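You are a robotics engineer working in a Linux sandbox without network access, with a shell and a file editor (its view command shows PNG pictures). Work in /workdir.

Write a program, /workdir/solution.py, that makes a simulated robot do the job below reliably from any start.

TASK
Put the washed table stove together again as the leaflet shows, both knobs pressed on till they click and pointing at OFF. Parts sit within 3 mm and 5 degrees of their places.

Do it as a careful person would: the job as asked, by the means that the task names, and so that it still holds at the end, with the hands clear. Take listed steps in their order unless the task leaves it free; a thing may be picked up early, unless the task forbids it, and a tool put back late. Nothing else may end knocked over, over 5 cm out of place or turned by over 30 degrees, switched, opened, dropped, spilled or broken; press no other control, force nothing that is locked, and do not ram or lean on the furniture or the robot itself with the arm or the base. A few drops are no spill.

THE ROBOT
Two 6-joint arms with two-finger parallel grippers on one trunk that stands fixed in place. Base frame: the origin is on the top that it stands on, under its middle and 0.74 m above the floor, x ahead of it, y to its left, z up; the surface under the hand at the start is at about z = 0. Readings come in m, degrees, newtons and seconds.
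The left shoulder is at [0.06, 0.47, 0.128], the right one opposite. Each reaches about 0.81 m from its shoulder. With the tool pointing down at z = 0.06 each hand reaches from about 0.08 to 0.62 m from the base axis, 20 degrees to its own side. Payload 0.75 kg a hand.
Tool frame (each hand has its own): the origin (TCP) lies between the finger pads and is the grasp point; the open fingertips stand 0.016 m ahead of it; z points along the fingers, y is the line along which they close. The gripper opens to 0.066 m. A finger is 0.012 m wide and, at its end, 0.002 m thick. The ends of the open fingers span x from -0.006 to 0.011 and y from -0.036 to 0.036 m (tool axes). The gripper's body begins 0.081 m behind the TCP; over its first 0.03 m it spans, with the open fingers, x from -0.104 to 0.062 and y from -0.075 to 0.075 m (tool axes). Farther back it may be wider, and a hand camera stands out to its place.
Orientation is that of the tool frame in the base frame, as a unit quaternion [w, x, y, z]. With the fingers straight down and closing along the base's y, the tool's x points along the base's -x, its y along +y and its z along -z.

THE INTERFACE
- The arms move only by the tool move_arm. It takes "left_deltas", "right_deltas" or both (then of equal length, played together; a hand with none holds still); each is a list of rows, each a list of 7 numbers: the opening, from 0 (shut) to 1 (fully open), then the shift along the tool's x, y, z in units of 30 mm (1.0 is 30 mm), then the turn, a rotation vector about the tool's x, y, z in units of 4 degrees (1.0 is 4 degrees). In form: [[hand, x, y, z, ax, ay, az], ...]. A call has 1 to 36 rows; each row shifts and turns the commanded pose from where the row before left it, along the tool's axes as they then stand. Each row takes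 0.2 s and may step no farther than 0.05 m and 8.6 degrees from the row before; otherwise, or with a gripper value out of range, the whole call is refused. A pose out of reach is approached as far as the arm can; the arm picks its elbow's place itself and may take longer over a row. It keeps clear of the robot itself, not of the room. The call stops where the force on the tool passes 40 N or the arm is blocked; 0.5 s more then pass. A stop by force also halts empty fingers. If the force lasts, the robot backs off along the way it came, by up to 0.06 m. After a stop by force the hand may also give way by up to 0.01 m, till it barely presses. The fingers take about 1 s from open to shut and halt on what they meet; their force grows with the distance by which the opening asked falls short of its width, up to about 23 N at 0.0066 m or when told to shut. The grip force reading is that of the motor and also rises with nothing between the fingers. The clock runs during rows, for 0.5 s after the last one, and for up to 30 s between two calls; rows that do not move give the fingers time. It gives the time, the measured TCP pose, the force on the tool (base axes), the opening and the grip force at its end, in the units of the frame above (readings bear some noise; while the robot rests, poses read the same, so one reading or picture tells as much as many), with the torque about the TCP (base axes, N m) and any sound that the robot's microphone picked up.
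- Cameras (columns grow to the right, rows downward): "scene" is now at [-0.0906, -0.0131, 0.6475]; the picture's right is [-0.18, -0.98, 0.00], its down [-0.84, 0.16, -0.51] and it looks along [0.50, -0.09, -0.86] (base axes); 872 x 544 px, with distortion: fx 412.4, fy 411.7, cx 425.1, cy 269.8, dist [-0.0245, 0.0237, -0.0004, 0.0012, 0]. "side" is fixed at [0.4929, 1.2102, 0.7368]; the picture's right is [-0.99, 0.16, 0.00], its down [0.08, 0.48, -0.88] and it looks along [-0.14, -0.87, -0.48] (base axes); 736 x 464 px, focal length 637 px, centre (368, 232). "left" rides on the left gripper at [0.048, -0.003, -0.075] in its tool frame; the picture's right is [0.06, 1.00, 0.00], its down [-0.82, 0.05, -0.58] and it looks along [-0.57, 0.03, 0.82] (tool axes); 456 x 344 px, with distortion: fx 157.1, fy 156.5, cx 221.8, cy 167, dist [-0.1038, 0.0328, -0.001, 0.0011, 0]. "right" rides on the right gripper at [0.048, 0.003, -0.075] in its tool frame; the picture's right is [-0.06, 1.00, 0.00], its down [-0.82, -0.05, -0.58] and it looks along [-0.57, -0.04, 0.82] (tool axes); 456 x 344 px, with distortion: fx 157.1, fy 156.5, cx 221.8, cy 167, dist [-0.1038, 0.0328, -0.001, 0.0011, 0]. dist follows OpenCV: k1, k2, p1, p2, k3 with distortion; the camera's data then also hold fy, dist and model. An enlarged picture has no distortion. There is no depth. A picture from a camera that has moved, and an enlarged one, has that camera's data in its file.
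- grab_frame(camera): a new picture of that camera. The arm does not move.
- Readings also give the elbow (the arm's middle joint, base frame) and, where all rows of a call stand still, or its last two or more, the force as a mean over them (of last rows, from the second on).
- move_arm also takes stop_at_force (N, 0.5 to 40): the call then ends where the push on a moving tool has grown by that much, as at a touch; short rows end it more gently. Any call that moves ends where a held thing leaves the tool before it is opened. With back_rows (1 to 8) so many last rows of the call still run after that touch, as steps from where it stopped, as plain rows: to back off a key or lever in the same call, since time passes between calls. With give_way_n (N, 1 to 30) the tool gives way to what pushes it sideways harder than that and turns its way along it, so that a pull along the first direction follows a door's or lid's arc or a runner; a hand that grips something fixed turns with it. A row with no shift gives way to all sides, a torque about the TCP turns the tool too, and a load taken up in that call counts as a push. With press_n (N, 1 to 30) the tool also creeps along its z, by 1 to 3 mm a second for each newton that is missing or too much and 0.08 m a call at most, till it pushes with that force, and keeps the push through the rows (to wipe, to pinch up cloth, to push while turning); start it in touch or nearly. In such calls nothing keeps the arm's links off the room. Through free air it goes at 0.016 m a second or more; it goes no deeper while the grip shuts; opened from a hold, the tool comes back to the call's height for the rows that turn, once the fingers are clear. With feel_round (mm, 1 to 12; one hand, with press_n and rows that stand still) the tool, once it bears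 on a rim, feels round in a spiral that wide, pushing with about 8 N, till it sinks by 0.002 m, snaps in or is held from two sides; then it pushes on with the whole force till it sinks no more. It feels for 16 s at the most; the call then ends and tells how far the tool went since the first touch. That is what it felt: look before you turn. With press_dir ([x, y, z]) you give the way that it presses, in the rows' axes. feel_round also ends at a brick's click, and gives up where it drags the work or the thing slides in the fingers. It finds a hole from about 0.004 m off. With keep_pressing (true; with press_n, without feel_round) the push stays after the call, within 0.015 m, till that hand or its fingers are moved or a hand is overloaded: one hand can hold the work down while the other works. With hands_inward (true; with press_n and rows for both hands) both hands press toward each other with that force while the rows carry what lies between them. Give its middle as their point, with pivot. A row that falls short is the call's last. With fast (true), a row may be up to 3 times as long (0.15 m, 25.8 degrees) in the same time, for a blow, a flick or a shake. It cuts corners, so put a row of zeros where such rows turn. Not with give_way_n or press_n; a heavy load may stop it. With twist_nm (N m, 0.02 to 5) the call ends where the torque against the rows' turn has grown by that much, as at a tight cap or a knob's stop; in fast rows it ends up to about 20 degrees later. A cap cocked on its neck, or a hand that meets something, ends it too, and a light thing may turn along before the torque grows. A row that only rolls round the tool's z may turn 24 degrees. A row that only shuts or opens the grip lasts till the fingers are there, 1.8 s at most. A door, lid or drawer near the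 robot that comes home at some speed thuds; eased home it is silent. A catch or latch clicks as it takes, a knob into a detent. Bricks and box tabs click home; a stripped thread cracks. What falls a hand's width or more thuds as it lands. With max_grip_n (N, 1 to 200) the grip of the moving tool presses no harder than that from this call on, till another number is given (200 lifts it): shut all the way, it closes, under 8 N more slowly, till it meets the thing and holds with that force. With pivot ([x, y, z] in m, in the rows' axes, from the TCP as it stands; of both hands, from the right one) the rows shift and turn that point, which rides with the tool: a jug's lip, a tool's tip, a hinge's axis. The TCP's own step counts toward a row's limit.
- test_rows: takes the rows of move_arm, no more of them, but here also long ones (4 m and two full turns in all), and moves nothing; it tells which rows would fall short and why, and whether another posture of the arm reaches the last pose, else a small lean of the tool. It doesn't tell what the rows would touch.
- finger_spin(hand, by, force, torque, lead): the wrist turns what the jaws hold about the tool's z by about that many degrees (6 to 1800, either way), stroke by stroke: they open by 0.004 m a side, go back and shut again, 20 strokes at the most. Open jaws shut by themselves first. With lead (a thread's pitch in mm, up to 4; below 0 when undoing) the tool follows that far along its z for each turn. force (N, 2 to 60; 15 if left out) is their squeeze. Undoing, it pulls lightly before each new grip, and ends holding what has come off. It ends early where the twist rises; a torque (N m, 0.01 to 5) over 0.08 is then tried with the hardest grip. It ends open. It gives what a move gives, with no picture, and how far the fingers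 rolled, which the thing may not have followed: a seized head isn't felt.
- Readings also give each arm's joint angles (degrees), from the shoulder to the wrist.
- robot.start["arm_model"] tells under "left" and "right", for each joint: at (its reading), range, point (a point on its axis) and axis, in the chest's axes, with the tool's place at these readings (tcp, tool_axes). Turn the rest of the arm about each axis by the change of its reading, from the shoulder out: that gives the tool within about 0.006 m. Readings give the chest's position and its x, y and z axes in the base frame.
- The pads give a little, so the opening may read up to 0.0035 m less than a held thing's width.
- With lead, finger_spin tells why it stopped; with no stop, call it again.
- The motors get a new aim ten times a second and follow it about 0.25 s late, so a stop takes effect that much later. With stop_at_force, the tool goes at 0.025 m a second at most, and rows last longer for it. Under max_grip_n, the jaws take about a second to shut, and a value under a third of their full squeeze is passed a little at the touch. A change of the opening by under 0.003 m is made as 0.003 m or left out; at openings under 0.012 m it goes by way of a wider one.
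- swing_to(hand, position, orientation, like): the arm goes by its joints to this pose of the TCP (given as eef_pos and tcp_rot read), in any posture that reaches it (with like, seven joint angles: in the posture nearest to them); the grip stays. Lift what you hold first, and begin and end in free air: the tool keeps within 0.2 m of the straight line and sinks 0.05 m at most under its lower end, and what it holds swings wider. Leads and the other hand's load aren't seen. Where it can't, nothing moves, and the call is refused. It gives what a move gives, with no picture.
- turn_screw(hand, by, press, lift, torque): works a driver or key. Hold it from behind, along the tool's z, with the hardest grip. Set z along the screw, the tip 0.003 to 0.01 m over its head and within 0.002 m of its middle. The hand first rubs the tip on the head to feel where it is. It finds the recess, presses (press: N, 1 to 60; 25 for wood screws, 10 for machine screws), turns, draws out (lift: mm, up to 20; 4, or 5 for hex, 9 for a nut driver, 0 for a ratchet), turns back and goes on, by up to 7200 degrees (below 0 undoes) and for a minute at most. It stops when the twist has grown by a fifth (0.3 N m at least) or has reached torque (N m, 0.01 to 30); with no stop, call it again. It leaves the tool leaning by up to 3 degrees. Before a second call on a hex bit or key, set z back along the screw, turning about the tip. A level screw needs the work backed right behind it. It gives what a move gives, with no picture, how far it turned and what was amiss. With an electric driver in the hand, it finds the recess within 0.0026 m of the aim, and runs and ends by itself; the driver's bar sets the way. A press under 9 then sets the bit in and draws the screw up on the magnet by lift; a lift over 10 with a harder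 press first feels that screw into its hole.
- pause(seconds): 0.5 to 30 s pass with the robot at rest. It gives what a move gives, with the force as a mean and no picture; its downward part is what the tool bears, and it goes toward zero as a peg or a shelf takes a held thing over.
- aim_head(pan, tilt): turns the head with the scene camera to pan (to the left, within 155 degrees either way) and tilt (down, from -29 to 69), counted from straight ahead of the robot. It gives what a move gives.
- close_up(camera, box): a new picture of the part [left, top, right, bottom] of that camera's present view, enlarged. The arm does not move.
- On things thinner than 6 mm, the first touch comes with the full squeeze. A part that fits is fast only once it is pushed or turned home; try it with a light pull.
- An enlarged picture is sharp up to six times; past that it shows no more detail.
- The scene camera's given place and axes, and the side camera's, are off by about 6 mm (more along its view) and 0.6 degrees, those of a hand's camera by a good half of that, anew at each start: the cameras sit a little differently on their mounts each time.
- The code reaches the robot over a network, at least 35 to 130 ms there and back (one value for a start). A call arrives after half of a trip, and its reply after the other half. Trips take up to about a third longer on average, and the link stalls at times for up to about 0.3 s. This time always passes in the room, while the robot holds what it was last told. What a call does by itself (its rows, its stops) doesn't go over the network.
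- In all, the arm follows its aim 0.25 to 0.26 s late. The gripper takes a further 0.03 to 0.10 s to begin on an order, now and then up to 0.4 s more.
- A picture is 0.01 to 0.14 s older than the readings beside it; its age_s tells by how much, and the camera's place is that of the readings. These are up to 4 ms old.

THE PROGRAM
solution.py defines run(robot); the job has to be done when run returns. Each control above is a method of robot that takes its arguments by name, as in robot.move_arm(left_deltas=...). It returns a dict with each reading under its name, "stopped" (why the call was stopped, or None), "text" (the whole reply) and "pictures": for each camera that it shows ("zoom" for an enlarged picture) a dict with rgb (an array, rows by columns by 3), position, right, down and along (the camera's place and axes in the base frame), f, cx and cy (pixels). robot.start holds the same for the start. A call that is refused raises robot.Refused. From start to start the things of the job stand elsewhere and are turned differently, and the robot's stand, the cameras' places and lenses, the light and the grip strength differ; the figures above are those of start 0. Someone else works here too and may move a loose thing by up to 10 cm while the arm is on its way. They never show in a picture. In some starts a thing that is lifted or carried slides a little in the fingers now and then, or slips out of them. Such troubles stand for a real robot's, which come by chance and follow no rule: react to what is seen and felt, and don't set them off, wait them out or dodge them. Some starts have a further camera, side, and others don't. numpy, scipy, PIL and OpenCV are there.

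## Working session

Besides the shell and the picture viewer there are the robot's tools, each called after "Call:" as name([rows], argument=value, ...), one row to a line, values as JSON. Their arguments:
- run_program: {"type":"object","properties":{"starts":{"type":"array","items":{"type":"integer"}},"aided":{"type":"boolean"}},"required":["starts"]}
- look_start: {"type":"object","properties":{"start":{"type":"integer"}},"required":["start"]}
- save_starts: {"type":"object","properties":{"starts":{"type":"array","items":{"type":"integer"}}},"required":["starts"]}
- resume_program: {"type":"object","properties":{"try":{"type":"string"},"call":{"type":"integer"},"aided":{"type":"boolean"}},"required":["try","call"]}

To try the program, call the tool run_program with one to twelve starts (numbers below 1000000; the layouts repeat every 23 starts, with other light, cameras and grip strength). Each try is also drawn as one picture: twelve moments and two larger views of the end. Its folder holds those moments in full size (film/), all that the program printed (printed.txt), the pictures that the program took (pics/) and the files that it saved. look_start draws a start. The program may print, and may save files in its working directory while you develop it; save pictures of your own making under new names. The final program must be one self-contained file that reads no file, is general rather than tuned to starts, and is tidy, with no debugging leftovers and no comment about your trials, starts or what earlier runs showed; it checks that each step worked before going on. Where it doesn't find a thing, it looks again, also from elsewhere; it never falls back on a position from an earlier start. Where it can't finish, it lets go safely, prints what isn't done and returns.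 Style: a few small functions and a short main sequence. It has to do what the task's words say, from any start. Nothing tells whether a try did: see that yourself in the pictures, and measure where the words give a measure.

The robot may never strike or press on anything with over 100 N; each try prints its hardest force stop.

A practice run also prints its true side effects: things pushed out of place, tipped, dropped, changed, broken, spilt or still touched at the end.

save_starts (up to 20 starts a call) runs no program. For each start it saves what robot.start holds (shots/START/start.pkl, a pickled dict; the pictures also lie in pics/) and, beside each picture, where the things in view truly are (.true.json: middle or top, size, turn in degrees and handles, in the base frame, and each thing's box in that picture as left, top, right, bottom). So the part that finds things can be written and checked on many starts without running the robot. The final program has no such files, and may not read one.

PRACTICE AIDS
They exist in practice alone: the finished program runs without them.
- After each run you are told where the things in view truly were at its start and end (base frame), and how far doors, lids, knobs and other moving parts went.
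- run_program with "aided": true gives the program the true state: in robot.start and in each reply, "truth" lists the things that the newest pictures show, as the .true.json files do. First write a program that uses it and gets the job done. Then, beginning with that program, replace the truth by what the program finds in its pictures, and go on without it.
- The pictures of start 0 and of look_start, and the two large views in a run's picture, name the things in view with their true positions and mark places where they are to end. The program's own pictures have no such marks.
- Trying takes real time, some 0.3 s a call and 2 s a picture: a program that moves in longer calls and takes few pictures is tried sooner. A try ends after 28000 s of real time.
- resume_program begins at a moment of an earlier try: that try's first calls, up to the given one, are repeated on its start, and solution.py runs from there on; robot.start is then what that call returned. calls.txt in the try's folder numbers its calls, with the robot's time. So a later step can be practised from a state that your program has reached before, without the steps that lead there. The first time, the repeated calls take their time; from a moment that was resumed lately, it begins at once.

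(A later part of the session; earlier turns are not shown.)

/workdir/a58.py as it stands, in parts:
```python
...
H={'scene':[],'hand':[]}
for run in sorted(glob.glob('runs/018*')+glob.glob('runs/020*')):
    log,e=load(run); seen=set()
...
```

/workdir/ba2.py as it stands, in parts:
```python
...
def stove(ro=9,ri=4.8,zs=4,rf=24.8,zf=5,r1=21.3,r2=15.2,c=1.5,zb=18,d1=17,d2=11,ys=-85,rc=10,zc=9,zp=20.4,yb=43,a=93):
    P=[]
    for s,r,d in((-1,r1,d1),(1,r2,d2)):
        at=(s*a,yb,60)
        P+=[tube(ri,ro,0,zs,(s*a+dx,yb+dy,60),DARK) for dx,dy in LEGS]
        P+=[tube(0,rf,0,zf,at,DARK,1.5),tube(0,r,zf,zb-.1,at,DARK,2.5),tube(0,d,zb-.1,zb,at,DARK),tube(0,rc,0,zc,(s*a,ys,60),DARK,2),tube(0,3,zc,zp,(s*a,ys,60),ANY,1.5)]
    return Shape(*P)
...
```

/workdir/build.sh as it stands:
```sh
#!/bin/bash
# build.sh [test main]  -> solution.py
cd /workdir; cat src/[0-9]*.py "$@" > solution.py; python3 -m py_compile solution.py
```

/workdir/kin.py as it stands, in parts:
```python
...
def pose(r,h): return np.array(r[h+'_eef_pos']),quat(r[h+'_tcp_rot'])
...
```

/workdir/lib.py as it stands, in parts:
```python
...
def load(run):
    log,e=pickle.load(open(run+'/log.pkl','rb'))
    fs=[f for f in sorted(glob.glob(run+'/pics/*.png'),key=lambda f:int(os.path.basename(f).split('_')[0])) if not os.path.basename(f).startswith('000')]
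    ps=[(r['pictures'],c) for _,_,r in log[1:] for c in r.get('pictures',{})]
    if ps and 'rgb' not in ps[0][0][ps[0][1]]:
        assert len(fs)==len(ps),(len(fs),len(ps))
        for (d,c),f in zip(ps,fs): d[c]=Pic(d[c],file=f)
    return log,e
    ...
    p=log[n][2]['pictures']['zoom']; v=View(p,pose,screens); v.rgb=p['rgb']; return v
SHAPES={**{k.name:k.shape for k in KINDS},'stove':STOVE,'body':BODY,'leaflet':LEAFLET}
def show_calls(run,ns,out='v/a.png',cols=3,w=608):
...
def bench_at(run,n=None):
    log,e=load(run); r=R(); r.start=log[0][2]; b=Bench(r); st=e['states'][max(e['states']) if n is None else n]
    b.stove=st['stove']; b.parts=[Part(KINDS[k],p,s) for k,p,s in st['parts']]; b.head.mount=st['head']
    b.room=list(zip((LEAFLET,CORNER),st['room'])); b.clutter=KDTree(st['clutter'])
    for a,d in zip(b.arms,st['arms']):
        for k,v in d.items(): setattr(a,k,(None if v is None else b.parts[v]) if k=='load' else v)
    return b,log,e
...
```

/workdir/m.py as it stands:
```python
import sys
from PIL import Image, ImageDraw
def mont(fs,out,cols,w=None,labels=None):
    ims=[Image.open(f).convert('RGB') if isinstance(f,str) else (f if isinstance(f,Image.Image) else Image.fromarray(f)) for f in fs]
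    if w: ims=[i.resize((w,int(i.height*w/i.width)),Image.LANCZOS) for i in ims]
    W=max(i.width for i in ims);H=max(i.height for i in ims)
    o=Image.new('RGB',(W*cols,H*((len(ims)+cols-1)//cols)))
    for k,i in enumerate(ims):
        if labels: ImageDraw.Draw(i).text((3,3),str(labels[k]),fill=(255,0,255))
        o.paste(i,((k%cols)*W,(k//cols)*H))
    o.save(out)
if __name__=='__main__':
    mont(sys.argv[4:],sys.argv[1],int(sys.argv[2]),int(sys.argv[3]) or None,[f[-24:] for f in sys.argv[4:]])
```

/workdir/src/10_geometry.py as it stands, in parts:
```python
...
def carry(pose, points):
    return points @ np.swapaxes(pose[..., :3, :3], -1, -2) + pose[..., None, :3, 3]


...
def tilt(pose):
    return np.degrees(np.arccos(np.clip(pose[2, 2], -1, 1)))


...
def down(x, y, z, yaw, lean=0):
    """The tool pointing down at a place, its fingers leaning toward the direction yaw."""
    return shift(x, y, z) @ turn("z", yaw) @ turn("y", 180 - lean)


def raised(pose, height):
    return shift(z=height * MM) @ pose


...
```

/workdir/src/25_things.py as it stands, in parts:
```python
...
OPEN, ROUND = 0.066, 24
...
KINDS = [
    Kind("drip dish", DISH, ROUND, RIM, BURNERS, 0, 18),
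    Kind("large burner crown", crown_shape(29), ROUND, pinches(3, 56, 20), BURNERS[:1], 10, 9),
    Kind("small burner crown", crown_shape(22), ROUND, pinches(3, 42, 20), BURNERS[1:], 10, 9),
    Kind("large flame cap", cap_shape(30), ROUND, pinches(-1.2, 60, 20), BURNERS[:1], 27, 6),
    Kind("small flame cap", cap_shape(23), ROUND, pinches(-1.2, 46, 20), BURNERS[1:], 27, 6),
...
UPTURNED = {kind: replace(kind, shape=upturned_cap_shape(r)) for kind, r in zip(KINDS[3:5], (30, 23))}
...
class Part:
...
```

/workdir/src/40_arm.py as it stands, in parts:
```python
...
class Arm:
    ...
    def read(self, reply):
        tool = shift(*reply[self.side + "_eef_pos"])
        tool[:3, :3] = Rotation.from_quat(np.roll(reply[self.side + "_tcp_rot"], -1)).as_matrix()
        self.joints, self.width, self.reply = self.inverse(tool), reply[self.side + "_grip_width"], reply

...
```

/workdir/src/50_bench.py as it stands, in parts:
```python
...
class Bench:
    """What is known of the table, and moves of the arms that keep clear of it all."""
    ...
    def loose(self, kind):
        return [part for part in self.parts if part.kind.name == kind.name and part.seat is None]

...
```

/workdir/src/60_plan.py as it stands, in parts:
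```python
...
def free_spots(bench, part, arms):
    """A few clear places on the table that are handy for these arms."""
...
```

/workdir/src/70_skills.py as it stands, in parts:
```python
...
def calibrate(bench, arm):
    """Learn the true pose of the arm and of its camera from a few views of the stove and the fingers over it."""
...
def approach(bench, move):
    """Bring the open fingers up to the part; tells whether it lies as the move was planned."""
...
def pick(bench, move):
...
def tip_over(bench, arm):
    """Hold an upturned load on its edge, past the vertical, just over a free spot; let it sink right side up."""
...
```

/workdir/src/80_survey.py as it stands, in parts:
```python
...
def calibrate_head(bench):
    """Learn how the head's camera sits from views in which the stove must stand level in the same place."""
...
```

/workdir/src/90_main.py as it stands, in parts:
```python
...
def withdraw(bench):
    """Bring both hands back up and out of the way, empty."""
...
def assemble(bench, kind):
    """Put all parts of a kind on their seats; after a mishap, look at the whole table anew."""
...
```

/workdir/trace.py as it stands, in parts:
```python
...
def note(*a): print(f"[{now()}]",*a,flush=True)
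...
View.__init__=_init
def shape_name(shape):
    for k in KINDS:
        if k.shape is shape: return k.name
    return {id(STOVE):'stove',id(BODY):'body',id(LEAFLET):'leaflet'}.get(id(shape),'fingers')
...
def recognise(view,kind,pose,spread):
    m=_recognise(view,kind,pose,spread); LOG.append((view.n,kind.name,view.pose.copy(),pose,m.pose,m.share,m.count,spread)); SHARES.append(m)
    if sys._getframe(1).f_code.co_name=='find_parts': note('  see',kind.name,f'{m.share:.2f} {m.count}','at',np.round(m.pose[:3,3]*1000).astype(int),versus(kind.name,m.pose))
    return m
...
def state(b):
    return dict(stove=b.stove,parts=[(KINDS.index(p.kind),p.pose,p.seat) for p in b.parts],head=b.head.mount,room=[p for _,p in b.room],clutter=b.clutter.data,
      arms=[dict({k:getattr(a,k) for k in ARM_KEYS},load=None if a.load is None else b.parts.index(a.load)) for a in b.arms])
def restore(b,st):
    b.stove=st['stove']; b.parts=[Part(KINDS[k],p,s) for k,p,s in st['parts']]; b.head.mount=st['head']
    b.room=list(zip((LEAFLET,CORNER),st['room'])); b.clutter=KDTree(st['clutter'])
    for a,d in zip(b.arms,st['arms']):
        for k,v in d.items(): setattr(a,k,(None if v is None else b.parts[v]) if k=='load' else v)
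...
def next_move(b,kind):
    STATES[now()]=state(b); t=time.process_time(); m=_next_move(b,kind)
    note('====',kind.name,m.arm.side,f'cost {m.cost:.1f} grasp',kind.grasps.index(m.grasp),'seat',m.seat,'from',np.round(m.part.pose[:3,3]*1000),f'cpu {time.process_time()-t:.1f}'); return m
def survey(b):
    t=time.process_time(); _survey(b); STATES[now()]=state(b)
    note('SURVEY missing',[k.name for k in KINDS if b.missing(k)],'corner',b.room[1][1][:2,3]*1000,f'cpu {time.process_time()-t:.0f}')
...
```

```bash
cd /workdir && cat src/80_survey* src/90_main*; cat t9.py; cat rep.sh seg.sh sh2.py a41.py
```

```text
# ---------------------------------------------------------------- the survey

CELL = np.array([0.26, 0.28])
CELLS = grid(0.34 + CELL[0] * np.arange(-1, 2), -0.07 + CELL[1] * np.arange(-2, 3))
SEARCH_ORDER = sorted(KINDS, key=lambda kind: -len(kind.shape.edges))


def patch(middle, size, step):
    """Places on the table, step millimetres apart."""
    return grid(*(np.arange(m - s / 2, m + s / 2, step * MM) for m, s in zip(middle, size)), [0.0])


def scan(view, shape, yaws, places, step, keep):
    """The best few matches of a shape that stands level on one of the places, turned by one of the yaws."""
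    found, poses = [], []
    for yaw in yaws:
        pose = shift(*places.mean(0)) @ turn("z", yaw)
        guesses = np.tile(pose, (len(places), 1, 1))
        guesses[:, :3, 3] = places
        edges = shape.outline(view.eye(pose))
        scores = view.scores(edges, pose, guesses, 0.55 * step * view.scale(pose), 60)
        found += [(scores[k], guesses[k].copy()) for k in np.argsort(-scores)[:60]]
    for _, pose in sorted(found, key=lambda item: -item[0]):
        if len(poses) < keep and all(gap(pose, other) > 20 for other in poses):
            poses.append(pose)
    return [fit(view, shape, pose, (step / 2, step / 2, 0, 0, 0, np.ptp(yaws) / len(yaws) / 2)) for pose in poses]


def find_stove(bench):
    """Find the stove by its bright body and by what is on top of it."""
    shape = bench.built()
    for place in ((0.3, -0.07), (0.3, 0.15), (0.3, -0.3)):
        view = bench.head.look(patch(place, (0.7, 0.9), 50))
        bodies = scan(view, BODY, np.arange(0, 180, 5), patch(place, (0.4, 0.5), 12), 12, 3)
        stove = best([fit(view, shape, body.pose @ turn("z", flip), (side, side, 4, 0.4, 0.4, 1))
                      for body in bodies for flip in (0, 180) for side in (4, 9)])
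        if stove.share > 0.5:
            return stove.pose
    raise Trouble("the stove is not to be seen")


def calibrate_head(bench):
    """Learn how the head's camera sits from views in which the stove must stand level in the same place."""
    stove, sightings = find_stove(bench), []
    for aside in ((0, 0), (-28, 8), (28, 8), (-24, -16), (24, -16)):
        view = bench.head.look(surround(stove, 0.21, 0.08), aside=aside)
        match = fit(view, STOVE, stove, (8, 8, 6, 0.6, 0.6, 0.6))
        if match.share > 0.5:
            sightings.append((view.pose, inv(view.pose) @ match.pose))

    def misses(x):
        bench.head.mount, bench.stove = twist(x[:6]), level(stove, 0) @ twist([*x[6:8], 0, 0, 0, x[8]])
        errors = [untwist(inv(bench.stove) @ camera @ bench.head.mount @ seen) / [0.6, 0.6, 1, 0.15, 0.15, 0.08]
                  for camera, seen in sightings]
        return np.r_[np.ravel(errors), x / [4, 4, 7, 0.4, 0.4, 0.4, 50, 50, 5]]

    misses(least_squares(misses, np.zeros(9), loss="soft_l1").x)


def find_leaflet(head):
    view = head.look(surround(shift(0.66, -0.07), 0.4, 0.25))
    return best(scan(view, LEAFLET, np.arange(-102, -77, 3), patch((0.62, -0.07), (0.3, 0.6), 10), 10, 3)).pose


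def map_room(bench, views):
    """Find the walls where the colour of wood ends, and other people's things where it is broken."""
    xs, ys = np.arange(0, 0.9, 0.005), np.arange(0.73, -0.87, -0.005)
    places = grid(xs, ys, [0.0])
    nearest, colours = norm(places[:, None, :2] - CELLS, axis=2).argmin(1), np.zeros(places.shape)
    for k, view in enumerate(views):
        colours[nearest == k] = view.sample(view.colour, view.pixels(np.eye(4), places[nearest == k])[None])[0]
    warmth = np.log((colours[:, 0] + 8) / (colours[:, 2] + 8)).reshape(len(xs), len(ys))
    i = np.argmax(np.percentile(warmth[:-3] - warmth[3:], 60, axis=1) * (xs[:-3] > 0.5))
    j = np.argmax(np.percentile(warmth[:i, :-3] - warmth[:i, 3:], 60, axis=0) * (ys[:-3] < -0.4))
    bench.room = [(LEAFLET, find_leaflet(bench.head)), (CORNER, shift(xs[i], ys[j]))]
    other = np.zeros(warmth.shape, bool)
    other[:i, :j] = np.abs(warmth[:i, :j] - np.percentile(warmth[:i, :j], 70)) > 0.27
    patches = label(binary_opening(other, np.ones((4, 4))))[0].ravel()
    known = patches[bench.free_room(places) < 0.01]
    bench.clutter = KDTree(places[(patches > 0) & ~np.isin(patches, known), :2])


def vacant(bench, shape, places):
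    """Which places are not taken by a part that is known already."""
    return np.all([norm(places[:, :2] - part.pose[:2, 3], axis=1) > 0.8 * (shape.high[0] + part.kind.shape.high[0])
                   for part in bench.parts if part.seat is None] + [np.ones(len(places))], axis=0)


def candidates(bench, kind, view, cell):
    """The likeliest poses of a part in a cell, on the table or on the stove."""
    yaws = [0] if kind.turns == ROUND else np.arange(0, 360 / kind.turns, np.degrees(6 * MM / kind.shape.reach))
    places = patch(cell, CELL, 4)
    places[BODY.distance(carry(inv(bench.stove), places + 0.03 * UP), 0.01) < 0, 2] = TOP * MM
    places = places[vacant(bench, kind.shape, places)]
    seated = [part.pose for part in bench.parts if part.kind is kind and part.seat is not None]
    matches = scan(view, kind.shape, yaws, places, 4, 3) if len(places) else []
    return [match for match in matches if match.share > 0.3 and all(gap(match.pose, pose) > 20 for pose in seated)]


def inspect(bench, kind, camera, pose, spread):
    """Take a closer look at a likely part; gives how sure it is, and the part as it lies."""
    view = camera.look(surround(pose, kind.shape.reach + 0.02, kind.shape.high[2]), bench.screens())
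    match = recognise(view, kind, pose, spread)
    if kind in UPTURNED:
        other = recognise(view, UPTURNED[kind], pose, spread)
        if other.share + 0.1 > match.share:
            kind, match = UPTURNED[kind], other
    doubted = any(name == kind.name and gap(pose, place) < 20 for name, place in bench.doubts)
    return match.share - 0.15 * doubted, Part(kind, match.pose)


def accept(bench, findings):
    for share, part in sorted(findings, key=lambda finding: -finding[0]):
        if bench.missing(part.kind) and share > 0.5 and vacant(bench, part.kind.shape, part.pose[None, :3, 3])[0]:
            bench.parts.append(part)


def find_parts(bench, kind, camera, sights):
    """Add the missing parts of a kind that these views of cells show and that a closer look bears out."""
    matches, findings = [match for view, cell in sights for match in candidates(bench, kind, view, cell)], []
    for match in sorted(matches, key=lambda match: -match.share):
        if len(findings) < bench.missing(kind) + 2 and all(gap(match.pose, part.pose) > 20 for _, part in findings):
            findings.append(inspect(bench, kind, camera, match.pose, (3, 3, 1, 0.3, 0.3, 8)))
    accept(bench, findings)


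def survey(bench):
    """Find the stove, the loose parts and all that is in the way with the head's camera."""
    stove = level(find_stove(bench), 0)
    stove = fit(bench.head.look(surround(stove, 0.21, 0.08)), bench.built(), stove, (4, 4, 0.3, 0.1, 0.1, 0.5)).pose
    if gap(stove, bench.stove) > 2.5 or abs(heading(inv(bench.stove) @ stove)) > 0.7:
        bench.put_stove(stove)
    bench.parts = [part for part in bench.parts if part.seat is not None]
    views = [bench.head.look(patch(cell, CELL + 0.24, 40), bench.screens()) for cell in CELLS]
    for kind in SEARCH_ORDER:
        if bench.missing(kind):
            find_parts(bench, kind, bench.head, zip(views, CELLS))
    map_room(bench, views)


def search(bench, kind):
    """Look for missing parts round their seats, then from other sides, cell by cell, with the hands' cameras."""
    seats = [bench.stove @ kind.seats()[seat] for seat in bench.open_seats(kind)]
    accept(bench, [inspect(bench, kind, bench.head, pose, (5, 5, 3, 5, 5, 8)) for pose in seats])
    for arm in bench.arms:
        for cell in CELLS[(CELLS[:, 1] > 0) == (arm.side == "left")]:
            tools = [down(*cell, 0.24, yaw) @ shift(x=0.2) for yaw in range(0, 360, 20)]
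            costs = bench.costs(arm, [[tool] for tool in tools], OPEN)
            if bench.missing(kind) and costs.min() < np.inf:
                bench.travel(arm, tools[costs.argmin()])
                find_parts(bench, kind, arm, [(arm.look(patch(cell, CELL + 0.2, 40), bench.screens()), cell)])
        bench.park(arm)


# ---------------------------------------------------------------- the job

def unload(bench, arm):
    """Set down what the hand holds: on a free spot if it gets there, else right below."""
    opening = arm.width + 14 * MM
    try:
        put_down(bench, arm, easiest(bench, arm, free_spots(bench, arm.load, [arm]), ROUND), opening)
    except Trouble:
        if arm.load is not None and arm.width > 1 * MM:
            lower(arm, arm.tool, 0, -arm.tool[2, 3] / MM)
            let_go(arm, opening)
        raise


def withdraw(bench):
    """Bring both hands back up and out of the way, empty."""
    for arm in bench.arms:
        if arm.load is not None and arm.width < 1 * MM:
            arm.load = None
        if arm.load is None:
            arm.grip(max(arm.opening, arm.width + 12 * MM))
        if arm.tool[2, 3] < CRUISE + 0.04:
            arm.retreat(arm.entry(arm.tool), 10)
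        arm.anchor()
        if arm.load is not None:
            unload(bench, arm)
        arm.grip(OPEN)
        bench.park(arm)


def carry_out(bench, move):
    """Make the move; if it fails, its grasp is liked less from then on."""
    bench.setbacks.append((move.arm, move.grasp))
    if approach(bench, move):
        pick(bench, move)
        if move.seat is None:
            put_down(bench, move.arm, move.goal, move.grasp.opening)
        elif move.part.upturned:
            tip_over(bench, move.arm)
            raise Trouble(f"the {move.part.kind.name} had to be tipped over")
        else:
            seat(bench, move)
    bench.setbacks.pop()
    move.arm.retreat(move.arm.entry(move.arm.tool, 0))
    bench.park(move.arm)


def assemble(bench, kind):
    """Put all parts of a kind on their seats; after a mishap, look at the whole table anew."""
    mishap = False
    for _ in range(12):
        try:
            if mishap:
                withdraw(bench)
                survey(bench)
            mishap = False
            if bench.missing(kind):
                search(bench, kind)
            if bench.open_seats(kind):
                carry_out(bench, next_move(bench, kind))
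        except Trouble as trouble:
            print(f"Looking again: {trouble}.")
            mishap = True
        if not mishap and not bench.open_seats(kind):
            return
    raise Trouble(f"the {kind.name} could not be put on")


def run(robot):
    bench = Bench(robot)
    try:
        withdraw(bench)
        calibrate_head(bench)
        survey(bench)
        for arm in bench.arms:
            calibrate(bench, arm)
        for kind in KINDS:
            assemble(bench, kind)
        print("The stove is put together.")
    except (Trouble, robot.Refused) as trouble:
        print(f"Stopped: {trouble}. Not put on:", ", ".join(kind.name for kind in KINDS if bench.open_seats(kind)))
        with contextlib.suppress(Trouble, robot.Refused):
            withdraw(bench)
def main(robot):
    bench=Bench(robot); withdraw(bench); calibrate_head(bench); survey(bench)
    for arm in bench.arms: calibrate(bench,arm)
    STATES[now()]=state(bench); rng=np.random.default_rng(int(abs(bench.stove[0,3])*1e6)); out=[]
    order=sorted(bench.parts,key=lambda p:p.kind.shape.reach)
    for part in order:
      if part.kind.name=='pan stand' and rng.random()<0.6: continue
      for attempt in range(2):
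        try:
            costs=grasp_costs(bench,part,part.pose,part.kind.turns); move=best_move(bench,part,costs,np.zeros_like(costs),part.pose); arm=move.arm
            if move.cost>4: break
            if not approach(bench,move): raise Trouble('moved')
            pick(bench,move); lean=rng.uniform(10,55)*rng.choice([-1,1]); h=rng.uniform(60,130)
            tools=[raised(part.pose@inv(arm.hold),h-part.pose[2,3]/MM)@turn('y',s*lean) for s in (1,-1)]
            c=bench.costs(arm,[[t] for t in tools],OPEN,part)
            if c.min()<np.inf: bench.travel(arm,tools[c.argmin()])
            where=(arm.tool@arm.hold)[:3,3]; tl=tilt(arm.tool@arm.hold)
            arm.grip(OPEN); arm.load=None; arm.retreat(raised(arm.tool,30)); bench.parts.remove(part); bench.park(arm)
            bench.head.look(patch(where[:2],(0.4,0.4),40))
            T=[t for t in robot.truth if t['name']==part.kind.name and all(norm(t['centre'][:2]-p.pose[:2,3])>0.01 for p in bench.parts if p.kind is part.kind)]
            if not T: note('DROP',part.kind.name,'lost'); break
            t=min(T,key=lambda t:norm(t['centre'][:2]-where[:2]))
            note('DROP',part.kind.name,f'h {where[2]*1000:.0f} tilt {tl:.0f} ->',t['tilt'],'moved',round(norm(t['centre'][:2]-where[:2])*1000),'z',t['centre'][2],t['foot_top_z'])
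            part.pose=shift(*t['centre'][:2],t['foot_top_z'][0])@turn('z',t['yaw']); bench.parts.append(part)
            if t['tilt']<10 and t['foot_top_z'][0]<0.003 and part.kind.shape.reach<0.04: continue
            if t['tilt']<10: break
            rec=dict(name=part.kind.name,t=t,head=[],hand=[]); out.append(rec)
            cell=CELLS[norm(CELLS-t['centre'][:2],axis=1).argmin()]
            for pts in (patch(cell,CELL+0.24,40),surround(part.pose,part.kind.shape.reach+0.02,0.02)):
                v=bench.head.look(pts); rec['head'].append((now(),v.pose))
            fake=Part(KINDS[1],level(part.pose,part.pose[2,3]+0.015)); bench.parts.remove(part)
            costs=grasp_costs(bench,fake,fake.pose,ROUND); move=best_move(bench,fake,costs,np.zeros_like(costs),fake.pose); arm=move.arm; bench.parts.append(part)
            if move.cost<6:
                tool=fake.pose@move.take; bench.travel(arm,arm.entry(tool))
                for d in (None,25):
                    if d: arm.glide(backed(tool,d),12)
                    v=arm.look(surround(part.pose,part.kind.shape.reach+0.015,0.025)); rec['hand'].append((now(),v.pose,arm.tool,arm.width))
                arm.retreat(arm.entry(tool)); bench.park(arm)
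            break
        except Trouble as e:
            note('skip',part.kind.name,e)
            if part in bench.parts and any(a.load is part for a in bench.arms): pass
            try: withdraw(bench)
            except Trouble: return
            break
        finally: pickle.dump(out,open('drops.pkl','wb'))
#!/bin/bash
# rep.sh NNN : short report of a run
for d in /workdir/runs/$1_start*; do echo "## $(basename $d)"; grep -v '^$' $d/printed.txt | python3 -W ignore -c "
import sys,re
for l in sys.stdin:
    l=l.rstrip()
    m=re.search(r' (hold|rest) .*?\[([^\]]*)\]',l[6:])
    big=False
    if m:
        v=[abs(float(x)) for x in m.group(2).split()]
        big=max(v[:3])>(2 if m.group(1)=='rest' else 2.5) or max(v[3:])>3
    if big or re.search('Looking|Stopped|FAILED|blocked|Error|END|Traceback|seat None|SURVEY missing \[.[a-z]|together',l) or ('!!' in l and 'snap' not in l): print(l[:190])
"; done
#!/bin/bash
# seg.sh NNN start from to
grep -v '^$' /workdir/runs/$1_start$2/printed.txt | awk -v a=$3 -v b=$4 '{ if (match($0,/^\[[0-9]+\]/)) n=substr($0,2,RLENGTH-2)+0; if(n>=a && n<=b) print}' | cut -c1-185
exec(open('/workdir/lib.py').read())
# sh2.py run:n ...  best (green) and first (red) fit
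ims=[];C={}
for a in sys.argv[1:]:
    r,s,n=a.split(':'); n=int(n); run=f'runs/{r}_start{s}'
    if run not in C: C[run]=load(run)
    log,e=C[run]; F=[f for f in e['fits'] if f[0]==n and f[1] in SHAPES]
    if not F: ims.append(log[n][2]['pictures']['zoom']['rgb']); continue
    B=max(F,key=lambda f:f[5]); v=get_view(log,n,F[0][2]); v.rgb=np.uint8(255*(v.rgb/255)**0.6)
    ims.append(overlay(v,[(SHAPES[f[1]],f[4]) for f in ([B] if B is F[0] else [B,F[0]])],2 if v.size[0]<600 else 1))
mont(ims,'v/a.png',3,608,sys.argv[1:])
exec(open('/workdir/lib.py').read())
import time
for run in sorted(glob.glob('runs/013*')+glob.glob('runs/014*')+glob.glob('runs/015*')+glob.glob('runs/016*')):
    if not os.path.exists(run+"/log.pkl"): continue
    log,e=pickle.load(open(run+'/log.pkl','rb')); ks=sorted(e.get('states',{}))
    if not ks or 'head' not in e['states'][ks[0]]: continue
    b,log,e=bench_at(run,ks[min(1,len(ks)-1)]); out=[]
    for kind in KINDS:
        while b.open_seats(kind):
            try: m=next_move(b,kind)
            except Trouble as t: out.append('XXX '+kind.name); break
            q=m.arm.joints_for(m.part.pose@m.take)
            out.append(f"{m.arm.side[0]}{kind.grasps.index(m.grasp)}:{m.cost:.1f}"+('R' if m.seat is None else '')+(f'(q{q[2]:.0f})' if q[2]>143 else ''))
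            m.part.pose=m.goal; m.part.seat=m.seat
    print(run[5:],' '.join(out),flush=True)
```

```bash
cd /workdir && python3 - <<'E'
import re
s=open('trace.py').read()
s=s.replace("def shape_name(shape):\n    for k in KINDS:","ALL=KINDS+list(UPTURNED.values())\ndef shape_name(shape):\n    for k in ALL:")
s=s.replace("LOG.append((view.n,kind.name,view.pose.copy()","LOG.append((view.n,kind.name+'^'*(kind in UPTURNED.values()),view.pose.copy()")
s=s.replace("co_name=='find_parts': note('  see',kind.name,","co_name=='inspect': note('  see',kind.name+'^'*(kind in UPTURNED.values()),")
s=s.replace("KINDS.index(p.kind)","ALL.index(p.kind)").replace("Part(KINDS[k],p,s)","Part(ALL[k],p,s)")
s=s.replace("note('====',kind.name,","note('====',kind.name+'^'*m.part.upturned,")
open('trace.py','w').write(s)
s=open('lib.py').read()
s=s.replace("SHAPES={**{k.name:k.shape for k in KINDS},","ALL=KINDS+list(UPTURNED.values())\nSHAPES={**{k.name:k.shape for k in KINDS},**{k.name+'^':k.shape for k in UPTURNED.values()},")
s=s.replace("Part(KINDS[k],p,s)","Part(ALL[k],p,s)")
open('lib.py','w').write(s)
E
cat > a59.py <<'E'
exec(open('/workdir/lib.py').read())
import time
for run in sorted(glob.glob('runs/020*')):
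    log,e=pickle.load(open(run+'/log.pkl','rb')); ks=sorted(e.get('states',{}))
    b,log,e=bench_at(run,ks[1]); out=[]
    for kind in KINDS[3:5]:
        for p in b.loose(kind):
            t=time.time(); p.kind=UPTURNED[kind]
            try:
                m=next_move(b,kind); arm=m.arm
                spots=free_spots(b,p,[arm])
                tools=[down(*spot[:2,3],0.044,yaw,72) for spot in spots for yaw in range(0,360,15)]
                costs=b.costs(arm,[(tool,raised(tool,110)) for tool in tools],OPEN,p)
                tool=tools[costs.argmin()]; P=tool@inv(m.take)
                out.append(f"{arm.side[0]}{kind.grasps.index(m.grasp)} c{m.cost:.1f} seat {m.seat} | tip {costs.min():.1f} n{np.isfinite(costs).sum()} tilt {tilt(P):.0f} low {carry(P,p.kind.shape.edges[:,:3])[:,2].min()*1000:.0f} t{time.time()-t:.1f}")
            except Trouble as t: out.append('XXX '+str(t))
            p.kind=kind
    print(run[5:],out,flush=True)
E
python3 a59.py
```

```text
020_start58 ['l7 c3.9 seat 0 | tip 3.6 n22 tilt 110 low 12 t0.6', 'r7 c3.1 seat 0 | tip 4.1 n3 tilt 110 low 19 t0.6']
020_start59 ['l7 c7.2 seat 0 | tip 3.8 n19 tilt 110 low 12 t0.6', 'r7 c2.7 seat 0 | tip 3.2 n11 tilt 110 low 19 t0.5']
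020_start60 ['l7 c7.8 seat 0 | tip 3.2 n20 tilt 110 low 12 t2.4', 'r7 c4.4 seat 0 | tip 4.2 n4 tilt 110 low 19 t0.6']
020_start61 ['l7 c4.5 seat 0 | tip 4.1 n34 tilt 110 low 12 t0.6', 'r7 c4.5 seat 0 | tip 4.8 n2 tilt 110 low 19 t0.5']
020_start62 ['l7 c3.4 seat 0 | tip 3.2 n22 tilt 110 low 12 t0.6', 'r7 c3.1 seat 0 | tip 3.6 n7 tilt 110 low 19 t0.5']
020_start63 ['l7 c3.7 seat 0 | tip 4.5 n29 tilt 110 low 12 t0.6', 'r7 c3.6 seat 0 | tip 3.2 n7 tilt 110 low 19 t0.6']
020_start64 ['l7 c4.7 seat 0 | tip 3.4 n16 tilt 110 low 12 t0.5', 'r7 c4.1 seat 0 | tip 5.2 n4 tilt 110 low 19 t0.4']
020_start65 ['l7 c6.5 seat 0 | tip 4.0 n21 tilt 110 low 12 t0.7', 'r7 c2.8 seat 0 | tip 4.6 n5 tilt 110 low 19 t0.5']
020_start69 ['l7 c2.7 seat 0 | tip 2.6 n32 tilt 110 low 12 t0.6', 'r7 c4.7 seat 0 | tip 4.0 n6 tilt 110 low 19 t0.7']
020_start70 ['l7 c4.1 seat 0 | tip 3.7 n16 tilt 110 low 12 t0.5', 'r7 c7.8 seat 0 | tip 3.0 n7 tilt 110 low 19 t2.5']
020_start71 ['l7 c4.2 seat 0 | tip 3.5 n25 tilt 110 low 12 t0.6', 'r7 c3.0 seat 0 | tip 5.2 n6 tilt 110 low 19 t0.6']
020_start72 ['l7 c4.6 seat 0 | tip 3.3 n18 tilt 110 low 12 t0.5', 'r7 c5.2 seat 0 | tip 5.1 n4 tilt 110 low 19 t0.6']
```

```bash
cd /workdir && cat > t10.py <<'E'
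def main(robot):
    bench=Bench(robot); withdraw(bench); calibrate_head(bench); survey(bench)
    for arm in bench.arms: calibrate(bench,arm)
    if abs(bench.stove[0,3]*1e6)%2<3:
      for kind in KINDS[3:5]:
        part=bench.loose(kind)[0]
        try:
          for _ in range(3):
            part.kind=UPTURNED[kind]; move=next_move(bench,kind); part.kind=kind
            if move.seat is None: break
            if approach(bench,move):
                pick(bench,move); tip_over(bench,move.arm); note('FLIPPED',kind.name); break
        except Trouble as e: note('test skip',e)
        part.kind=kind
        withdraw(bench); survey(bench)
        note('NOW',[(p.kind.name,p.upturned) for p in bench.parts if 'cap' in p.kind.name],[(t['name'],t['tilt']) for t in robot.truth if 'cap' in t['name']])
    for kind in KINDS[:5]: assemble(bench,kind)
    note('DONE')
E
./build.sh rec.py trace.py t10.py
```

```text
(no output)
```

Call:
run_program(starts=[73,74,75,76,77,78], aided=true)

```text
start 73: the program ran to its end; ended at 1207 s after 747 calls; force stops 0; side effects: none; picture: runs/021_start73/film.png
truly, at the start (base frame, m): table stove middle [0.313, -0.04, 0.04], turned -90.0 degrees; drip dish middle [0.085, 0.136, 0.007], turned 177.0 degrees; large burner crown middle [0.039, 0.314, 0.011], turned -84.0 degrees; large flame cap middle [0.22, 0.354, 0.005], turned 76.0 degrees; pan stand middle [0.389, 0.257, 0.025], turned 179.0 degrees; knob bezel middle [0.341, 0.441, 0.004], turned -115.0 degrees; drip dish middle [0.07, -0.28, 0.007], turned -59.0 degrees; small burner crown middle [0.271, -0.464, 0.011], turned -24.0 degrees; small flame cap middle [0.563, -0.364, 0.005], turned 106.0 degrees; pan stand middle [0.312, -0.319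, 0.025], turned -90.0 degrees; knob bezel middle [0.422, -0.534, 0.004], turned 112.0 degrees; stove knob middle [0.528, 0.314, 0.014], turned -114.0 degrees; stove knob middle [0.465, -0.34, 0.014], turned 63.0 degrees; leaflet middle [0.574, -0.057, 0.133], turned -91.0 degrees
truly, at the end (base frame, m): table stove middle [0.313, -0.04, 0.04], turned -90.0 degrees; drip dish middle [0.343, 0.053, 0.067], turned -125.0 degrees; large burner crown middle [0.342, 0.053, 0.081], turned 35.0 degrees; large flame cap middle [0.342, 0.052, 0.092], turned 7.0 degrees; pan stand middle [0.389, 0.257, 0.025], turned 179.0 degrees; knob bezel middle [0.341, 0.441, 0.004], turned -115.0 degrees; drip dish middle [0.341, -0.132, 0.067], turned 18.0 degrees; small burner crown middle [0.342, -0.133, 0.081], turned 21.0 degrees; small flame cap middle [0.342, -0.133, 0.092], turned -146.0 degrees; pan stand middle [0.312, -0.319, 0.025], turned -90.0 degrees; knob bezel middle [0.422, -0.534, 0.004], turned 112.0 degrees; stove knob middle [0.528, 0.314, 0.014], turned -114.0 degrees; stove knob middle [0.465, -0.34, 0.014], turned 63.0 degrees; lamp lens middle [0.419, 0.555, 0.038], turned -90.0 degrees; thumb nut middle [0.249, 0.515, 0.009], turned -90.0 degrees; thumb nut middle [0.189, 0.515, 0.009], turned -90.0 degrees

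start 74: the program ran to its end; ended at 1256 s after 798 calls; force stops 0; side effects: none; picture: runs/021_start74/film.png
truly, at the start (base frame, m): table stove middle [0.277, -0.058, 0.04], turned -175.0 degrees; drip dish middle [0.168, 0.199, 0.007], turned 161.0 degrees; large burner crown middle [0.452, 0.153, 0.011], turned -81.0 degrees; large flame cap middle [0.324, 0.361, 0.005], turned -83.0 degrees; pan stand middle [0.597, 0.258, 0.025], turned -5.0 degrees; knob bezel middle [0.418, 0.335, 0.004], turned 70.0 degrees; drip dish middle [0.452, -0.569, 0.007], turned 89.0 degrees; small burner crown middle [0.193, -0.425, 0.011], turned 164.0 degrees; small flame cap middle [0.498, -0.289, 0.005], turned -154.0 degrees; pan stand middle [0.333, -0.338, 0.025], turned -71.0 degrees; knob bezel middle [0.681, -0.512, 0.004], turned -96.0 degrees; stove knob middle [0.333, 0.272, 0.014], turned -171.0 degrees; stove knob middle [0.491, -0.417, 0.014], turned 177.0 degrees; lamp lens middle [0.469, 0.505, 0.038], turned -90.0 degrees; thumb nut middle [0.299, 0.465, 0.009], turned -90.0 degrees; thumb nut middle [0.239, 0.465, 0.009], turned -90.0 degrees
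truly, at the end (base frame, m): table stove middle [0.277, -0.058, 0.04], turned -175.0 degrees; drip dish middle [0.371, -0.079, 0.067], turned -93.0 degrees; large burner crown middle [0.372, -0.079, 0.081], turned -91.0 degrees; large flame cap middle [0.371, -0.08, 0.092], turned 108.0 degrees; pan stand middle [0.597, 0.258, 0.025], turned -5.0 degrees; knob bezel middle [0.418, 0.335, 0.004], turned 70.0 degrees; drip dish middle [0.186, -0.095, 0.067], turned 167.0 degrees; small burner crown middle [0.186, -0.094, 0.081], turned -102.0 degrees; small flame cap middle [0.187, -0.094, 0.092], turned -176.0 degrees; pan stand middle [0.333, -0.338, 0.025], turned -71.0 degrees; knob bezel middle [0.681, -0.512, 0.004], turned -96.0 degrees; stove knob middle [0.333, 0.272, 0.014], turned -171.0 degrees; stove knob middle [0.491, -0.417, 0.014], turned 177.0 degrees; thumb nut middle [0.299, 0.465, 0.009], turned -90.0 degrees; thumb nut middle [0.239, 0.465, 0.009], turned -90.0 degrees; lamp lens middle [0.469, 0.505, 0.038], turned -90.0 degrees

start 75: the program ran to its end; ended at 862 s after 545 calls; force stops 0; side effects: none; picture: runs/021_start75/film.png
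truly, at the start (base frame, m): table stove middle [0.217, -0.207, 0.04], turned -179.0 degrees; drip dish middle [0.326, 0.011, 0.007], turned 3.0 degrees; large burner crown middle [0.149, 0.188, 0.011], turned 165.0 degrees; large flame cap middle [0.626, 0.283, 0.005], turned 97.0 degrees; pan stand middle [0.604, 0.136, 0.025], turned -19.0 degrees; knob bezel middle [0.376, 0.161, 0.004], turned 40.0 degrees; drip dish middle [0.231, -0.466, 0.007], turned -161.0 degrees; small burner crown middle [0.284, -0.637, 0.011], turned 168.0 degrees; small flame cap middle [0.61, -0.573, 0.005], turned -72.0 degrees; pan stand middle [0.408, -0.501, 0.025], turned -72.0 degrees; knob bezel middle [0.439, -0.705, 0.004], turned 56.0 degrees; stove knob middle [0.29, 0.21, 0.014], turned -98.0 degrees; stove knob middle [0.51, -0.372, 0.014], turned 81.0 degrees; lamp lens middle [0.469, 0.405, 0.038], turned -90.0 degrees; fan guard middle [0.304, 0.51, 0.011], turned -90.0 degrees; carbon cartridge middle [0.484, 0.545, 0.02], turned -90.0 degrees
truly, at the end (base frame, m): table stove middle [0.217, -0.207, 0.04], turned -179.0 degrees; drip dish middle [0.124, -0.238, 0.067], turned -50.0 degrees; large burner crown middle [0.311, -0.234, 0.081], turned 137.0 degrees; large flame cap middle [0.311, -0.234, 0.092], turned 34.0 degrees; pan stand middle [0.604, 0.136, 0.025], turned -19.0 degrees; knob bezel middle [0.376, 0.161, 0.004], turned 40.0 degrees; drip dish middle [0.311, -0.235, 0.067], turned -100.0 degrees; small burner crown middle [0.124, -0.237, 0.081], turned -82.0 degrees; small flame cap middle [0.125, -0.237, 0.092], turned -130.0 degrees; pan stand middle [0.408, -0.501, 0.025], turned -72.0 degrees; knob bezel middle [0.439, -0.705, 0.004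], turned 56.0 degrees; stove knob middle [0.29, 0.21, 0.014], turned -98.0 degrees; stove knob middle [0.51, -0.372, 0.014], turned 81.0 degrees; thumb nut middle [0.299, 0.365, 0.009], turned -90.0 degrees; lamp lens middle [0.469, 0.405, 0.038], turned -90.0 degrees; thumb nut middle [0.239, 0.365, 0.009], turned -90.0 degrees

start 76: the program ran to its end; ended at 1318 s after 832 calls; force stops 0; side effects: none; picture: runs/021_start76/film.png
truly, at the start (base frame, m): table stove middle [0.308, -0.09, 0.04], turned -90.0 degrees; drip dish middle [0.202, 0.2, 0.007], turned 177.0 degrees; large burner crown middle [0.052, 0.222, 0.011], turned 52.0 degrees; large flame cap middle [0.211, 0.373, 0.005], turned -30.0 degrees; pan stand middle [0.359, 0.22, 0.025], turned -96.0 degrees; knob bezel middle [0.377, 0.365, 0.004], turned 97.0 degrees; drip dish middle [0.046, -0.303, 0.007], turned -172.0 degrees; small burner crown middle [0.281, -0.334, 0.011], turned -99.0 degrees; small flame cap middle [0.311, -0.545, 0.005], turned 166.0 degrees; pan stand middle [0.398, -0.375, 0.025], turned -90.0 degrees; knob bezel middle [0.534, -0.506, 0.004], turned 99.0 degrees; stove knob middle [0.637, 0.232, 0.014], turned 91.0 degrees; stove knob middle [0.55, -0.605, 0.014], turned 29.0 degrees; lamp lens middle [0.419, 0.505, 0.038], turned -90.0 degrees; thumb nut middle [0.249, 0.465, 0.009], turned -90.0 degrees; carbon cartridge middle [0.434, 0.645, 0.02], turned -90.0 degrees
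truly, at the end (base frame, m): table stove middle [0.308, -0.09, 0.04], turned -90.0 degrees; drip dish middle [0.337, 0.002, 0.067], turned 98.0 degrees; large burner crown middle [0.337, 0.003, 0.081], turned 38.0 degrees; large flame cap middle [0.338, 0.003, 0.092], turned -175.0 degrees; pan stand middle [0.359, 0.22, 0.025], turned -96.0 degrees; knob bezel middle [0.377, 0.365, 0.004], turned 97.0 degrees; drip dish middle [0.338, -0.184, 0.067], turned 146.0 degrees; small burner crown middle [0.338, -0.184, 0.081], turned -9.0 degrees; small flame cap middle [0.337, -0.184, 0.092], turned -135.0 degrees; pan stand middle [0.398, -0.375, 0.025], turned -90.0 degrees; knob bezel middle [0.534, -0.506, 0.004], turned 99.0 degrees; stove knob middle [0.637, 0.232, 0.014], turned 91.0 degrees; stove knob middle [0.55, -0.605, 0.014], turned 29.0 degrees; lamp lens middle [0.419, 0.505, 0.038], turned -90.0 degrees; thumb nut middle [0.249, 0.465, 0.009], turned -90.0 degrees; thumb nut middle [0.189, 0.465, 0.009], turned -90.0 degrees

start 77: the program ran to its end; ended at 968 s after 621 calls; force stops 0; side effects: none; picture: runs/021_start77/film.png
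truly, at the start (base frame, m): table stove middle [0.314, -0.03, 0.04], turned 94.0 degrees; drip dish middle [0.232, 0.243, 0.007], turned -94.0 degrees; large burner crown middle [0.199, 0.363, 0.011], turned 43.0 degrees; large flame cap middle [0.371, 0.333, 0.005], turned 177.0 degrees; pan stand middle [0.516, 0.274, 0.025], turned 96.0 degrees; knob bezel middle [0.378, 0.459, 0.004], turned 105.0 degrees; drip dish middle [0.212, -0.367, 0.007], turned 123.0 degrees; small burner crown middle [0.231, -0.534, 0.011], turned -78.0 degrees; small flame cap middle [0.534, -0.434, 0.005], turned -48.0 degrees; pan stand middle [0.384, -0.33, 0.025], turned -90.0 degrees; knob bezel middle [0.408, -0.469, 0.004], turned 146.0 degrees; stove knob middle [0.501, 0.486, 0.014], turned -123.0 degrees; stove knob middle [0.431, -0.552, 0.014], turned -68.0 degrees; lamp lens middle [0.419, 0.555, 0.038], turned -90.0 degrees; thumb nut middle [0.249, 0.515, 0.009], turned -90.0 degrees; thumb nut middle [0.189, 0.515, 0.009], turned -90.0 degrees
truly, at the end (base frame, m): table stove middle [0.314, -0.03, 0.04], turned 94.0 degrees; drip dish middle [0.278, 0.061, 0.067], turned -13.0 degrees; large burner crown middle [0.292, -0.125, 0.081], turned -134.0 degrees; large flame cap middle [0.292, -0.125, 0.092], turned 127.0 degrees; pan stand middle [0.516, 0.274, 0.025], turned 96.0 degrees; knob bezel middle [0.378, 0.459, 0.004], turned 105.0 degrees; drip dish middle [0.292, -0.125, 0.067], turned -173.0 degrees; small burner crown middle [0.279, 0.06, 0.081], turned -165.0 degrees; small flame cap middle [0.279, 0.06, 0.092], turned 16.0 degrees; pan stand middle [0.384, -0.33, 0.025], turned -90.0 degrees; knob bezel middle [0.408, -0.469, 0.004], turned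 146.0 degrees; stove knob middle [0.501, 0.486, 0.014], turned -123.0 degrees; stove knob middle [0.431, -0.552, 0.014], turned -68.0 degrees; lamp lens middle [0.419, 0.555, 0.038], turned -90.0 degrees; thumb nut middle [0.249, 0.515, 0.009], turned -90.0 degrees; thumb nut middle [0.189, 0.515, 0.009], turned -90.0 degrees

start 78: the program ran to its end; ended at 1512 s after 1000 calls; force stops 1, the hardest at 50 N; side effects: none; picture: runs/021_start78/film.png
truly, at the start (base frame, m): table stove middle [0.308, -0.04, 0.04], turned -90.0 degrees; drip dish middle [0.215, 0.282, 0.007], turned -125.0 degrees; large burner crown middle [0.043, 0.247, 0.011], turned 107.0 degrees; large flame cap middle [0.479, 0.45, 0.005], turned 66.0 degrees; pan stand middle [0.403, 0.257, 0.025], turned 77.0 degrees; knob bezel middle [0.064, 0.336, 0.004], turned -152.0 degrees; drip dish middle [0.04, -0.281, 0.007], turned 33.0 degrees; small burner crown middle [0.255, -0.386, 0.011], turned 131.0 degrees; small flame cap middle [0.558, -0.415, 0.005], turned 93.0 degrees; pan stand middle [0.383, -0.348, 0.025], turned -93.0 degrees; knob bezel middle [0.443, -0.506, 0.004], turned -8.0 degrees; stove knob middle [0.611, 0.253, 0.014], turned -49.0 degrees; stove knob middle [0.35, -0.573, 0.014], turned 3.0 degrees; lamp lens middle [0.419, 0.555, 0.038], turned -90.0 degrees; thumb nut middle [0.249, 0.515, 0.009], turned -90.0 degrees; thumb nut middle [0.189, 0.515, 0.009], turned -90.0 degrees
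truly, at the end (base frame, m): table stove middle [0.308, -0.04, 0.04], turned -90.0 degrees; drip dish middle [0.337, 0.052, 0.067], turned -39.0 degrees; large burner crown middle [0.337, 0.053, 0.081], turned 134.0 degrees; large flame cap middle [0.338, 0.052, 0.092], turned 89.0 degrees; pan stand middle [0.403, 0.257, 0.025], turned 77.0 degrees; knob bezel middle [0.064, 0.336, 0.004], turned -152.0 degrees; drip dish middle [0.337, -0.133, 0.067], turned 90.0 degrees; small burner crown middle [0.338, -0.133, 0.081], turned 146.0 degrees; small flame cap middle [0.558, -0.415, 0.005], turned 93.0 degrees; pan stand middle [0.383, -0.348, 0.025], turned -93.0 degrees; knob bezel middle [0.443, -0.506, 0.004], turned -8.0 degrees; stove knob middle [0.611, 0.253, 0.014], turned -49.0 degrees; stove knob middle [0.35, -0.573, 0.014], turned 3.0 degrees; lamp lens middle [0.419, 0.555, 0.038], turned -90.0 degrees; thumb nut middle [0.249, 0.515, 0.009], turned -90.0 degrees; thumb nut middle [0.189, 0.515, 0.009], turned -90.0 degrees
```

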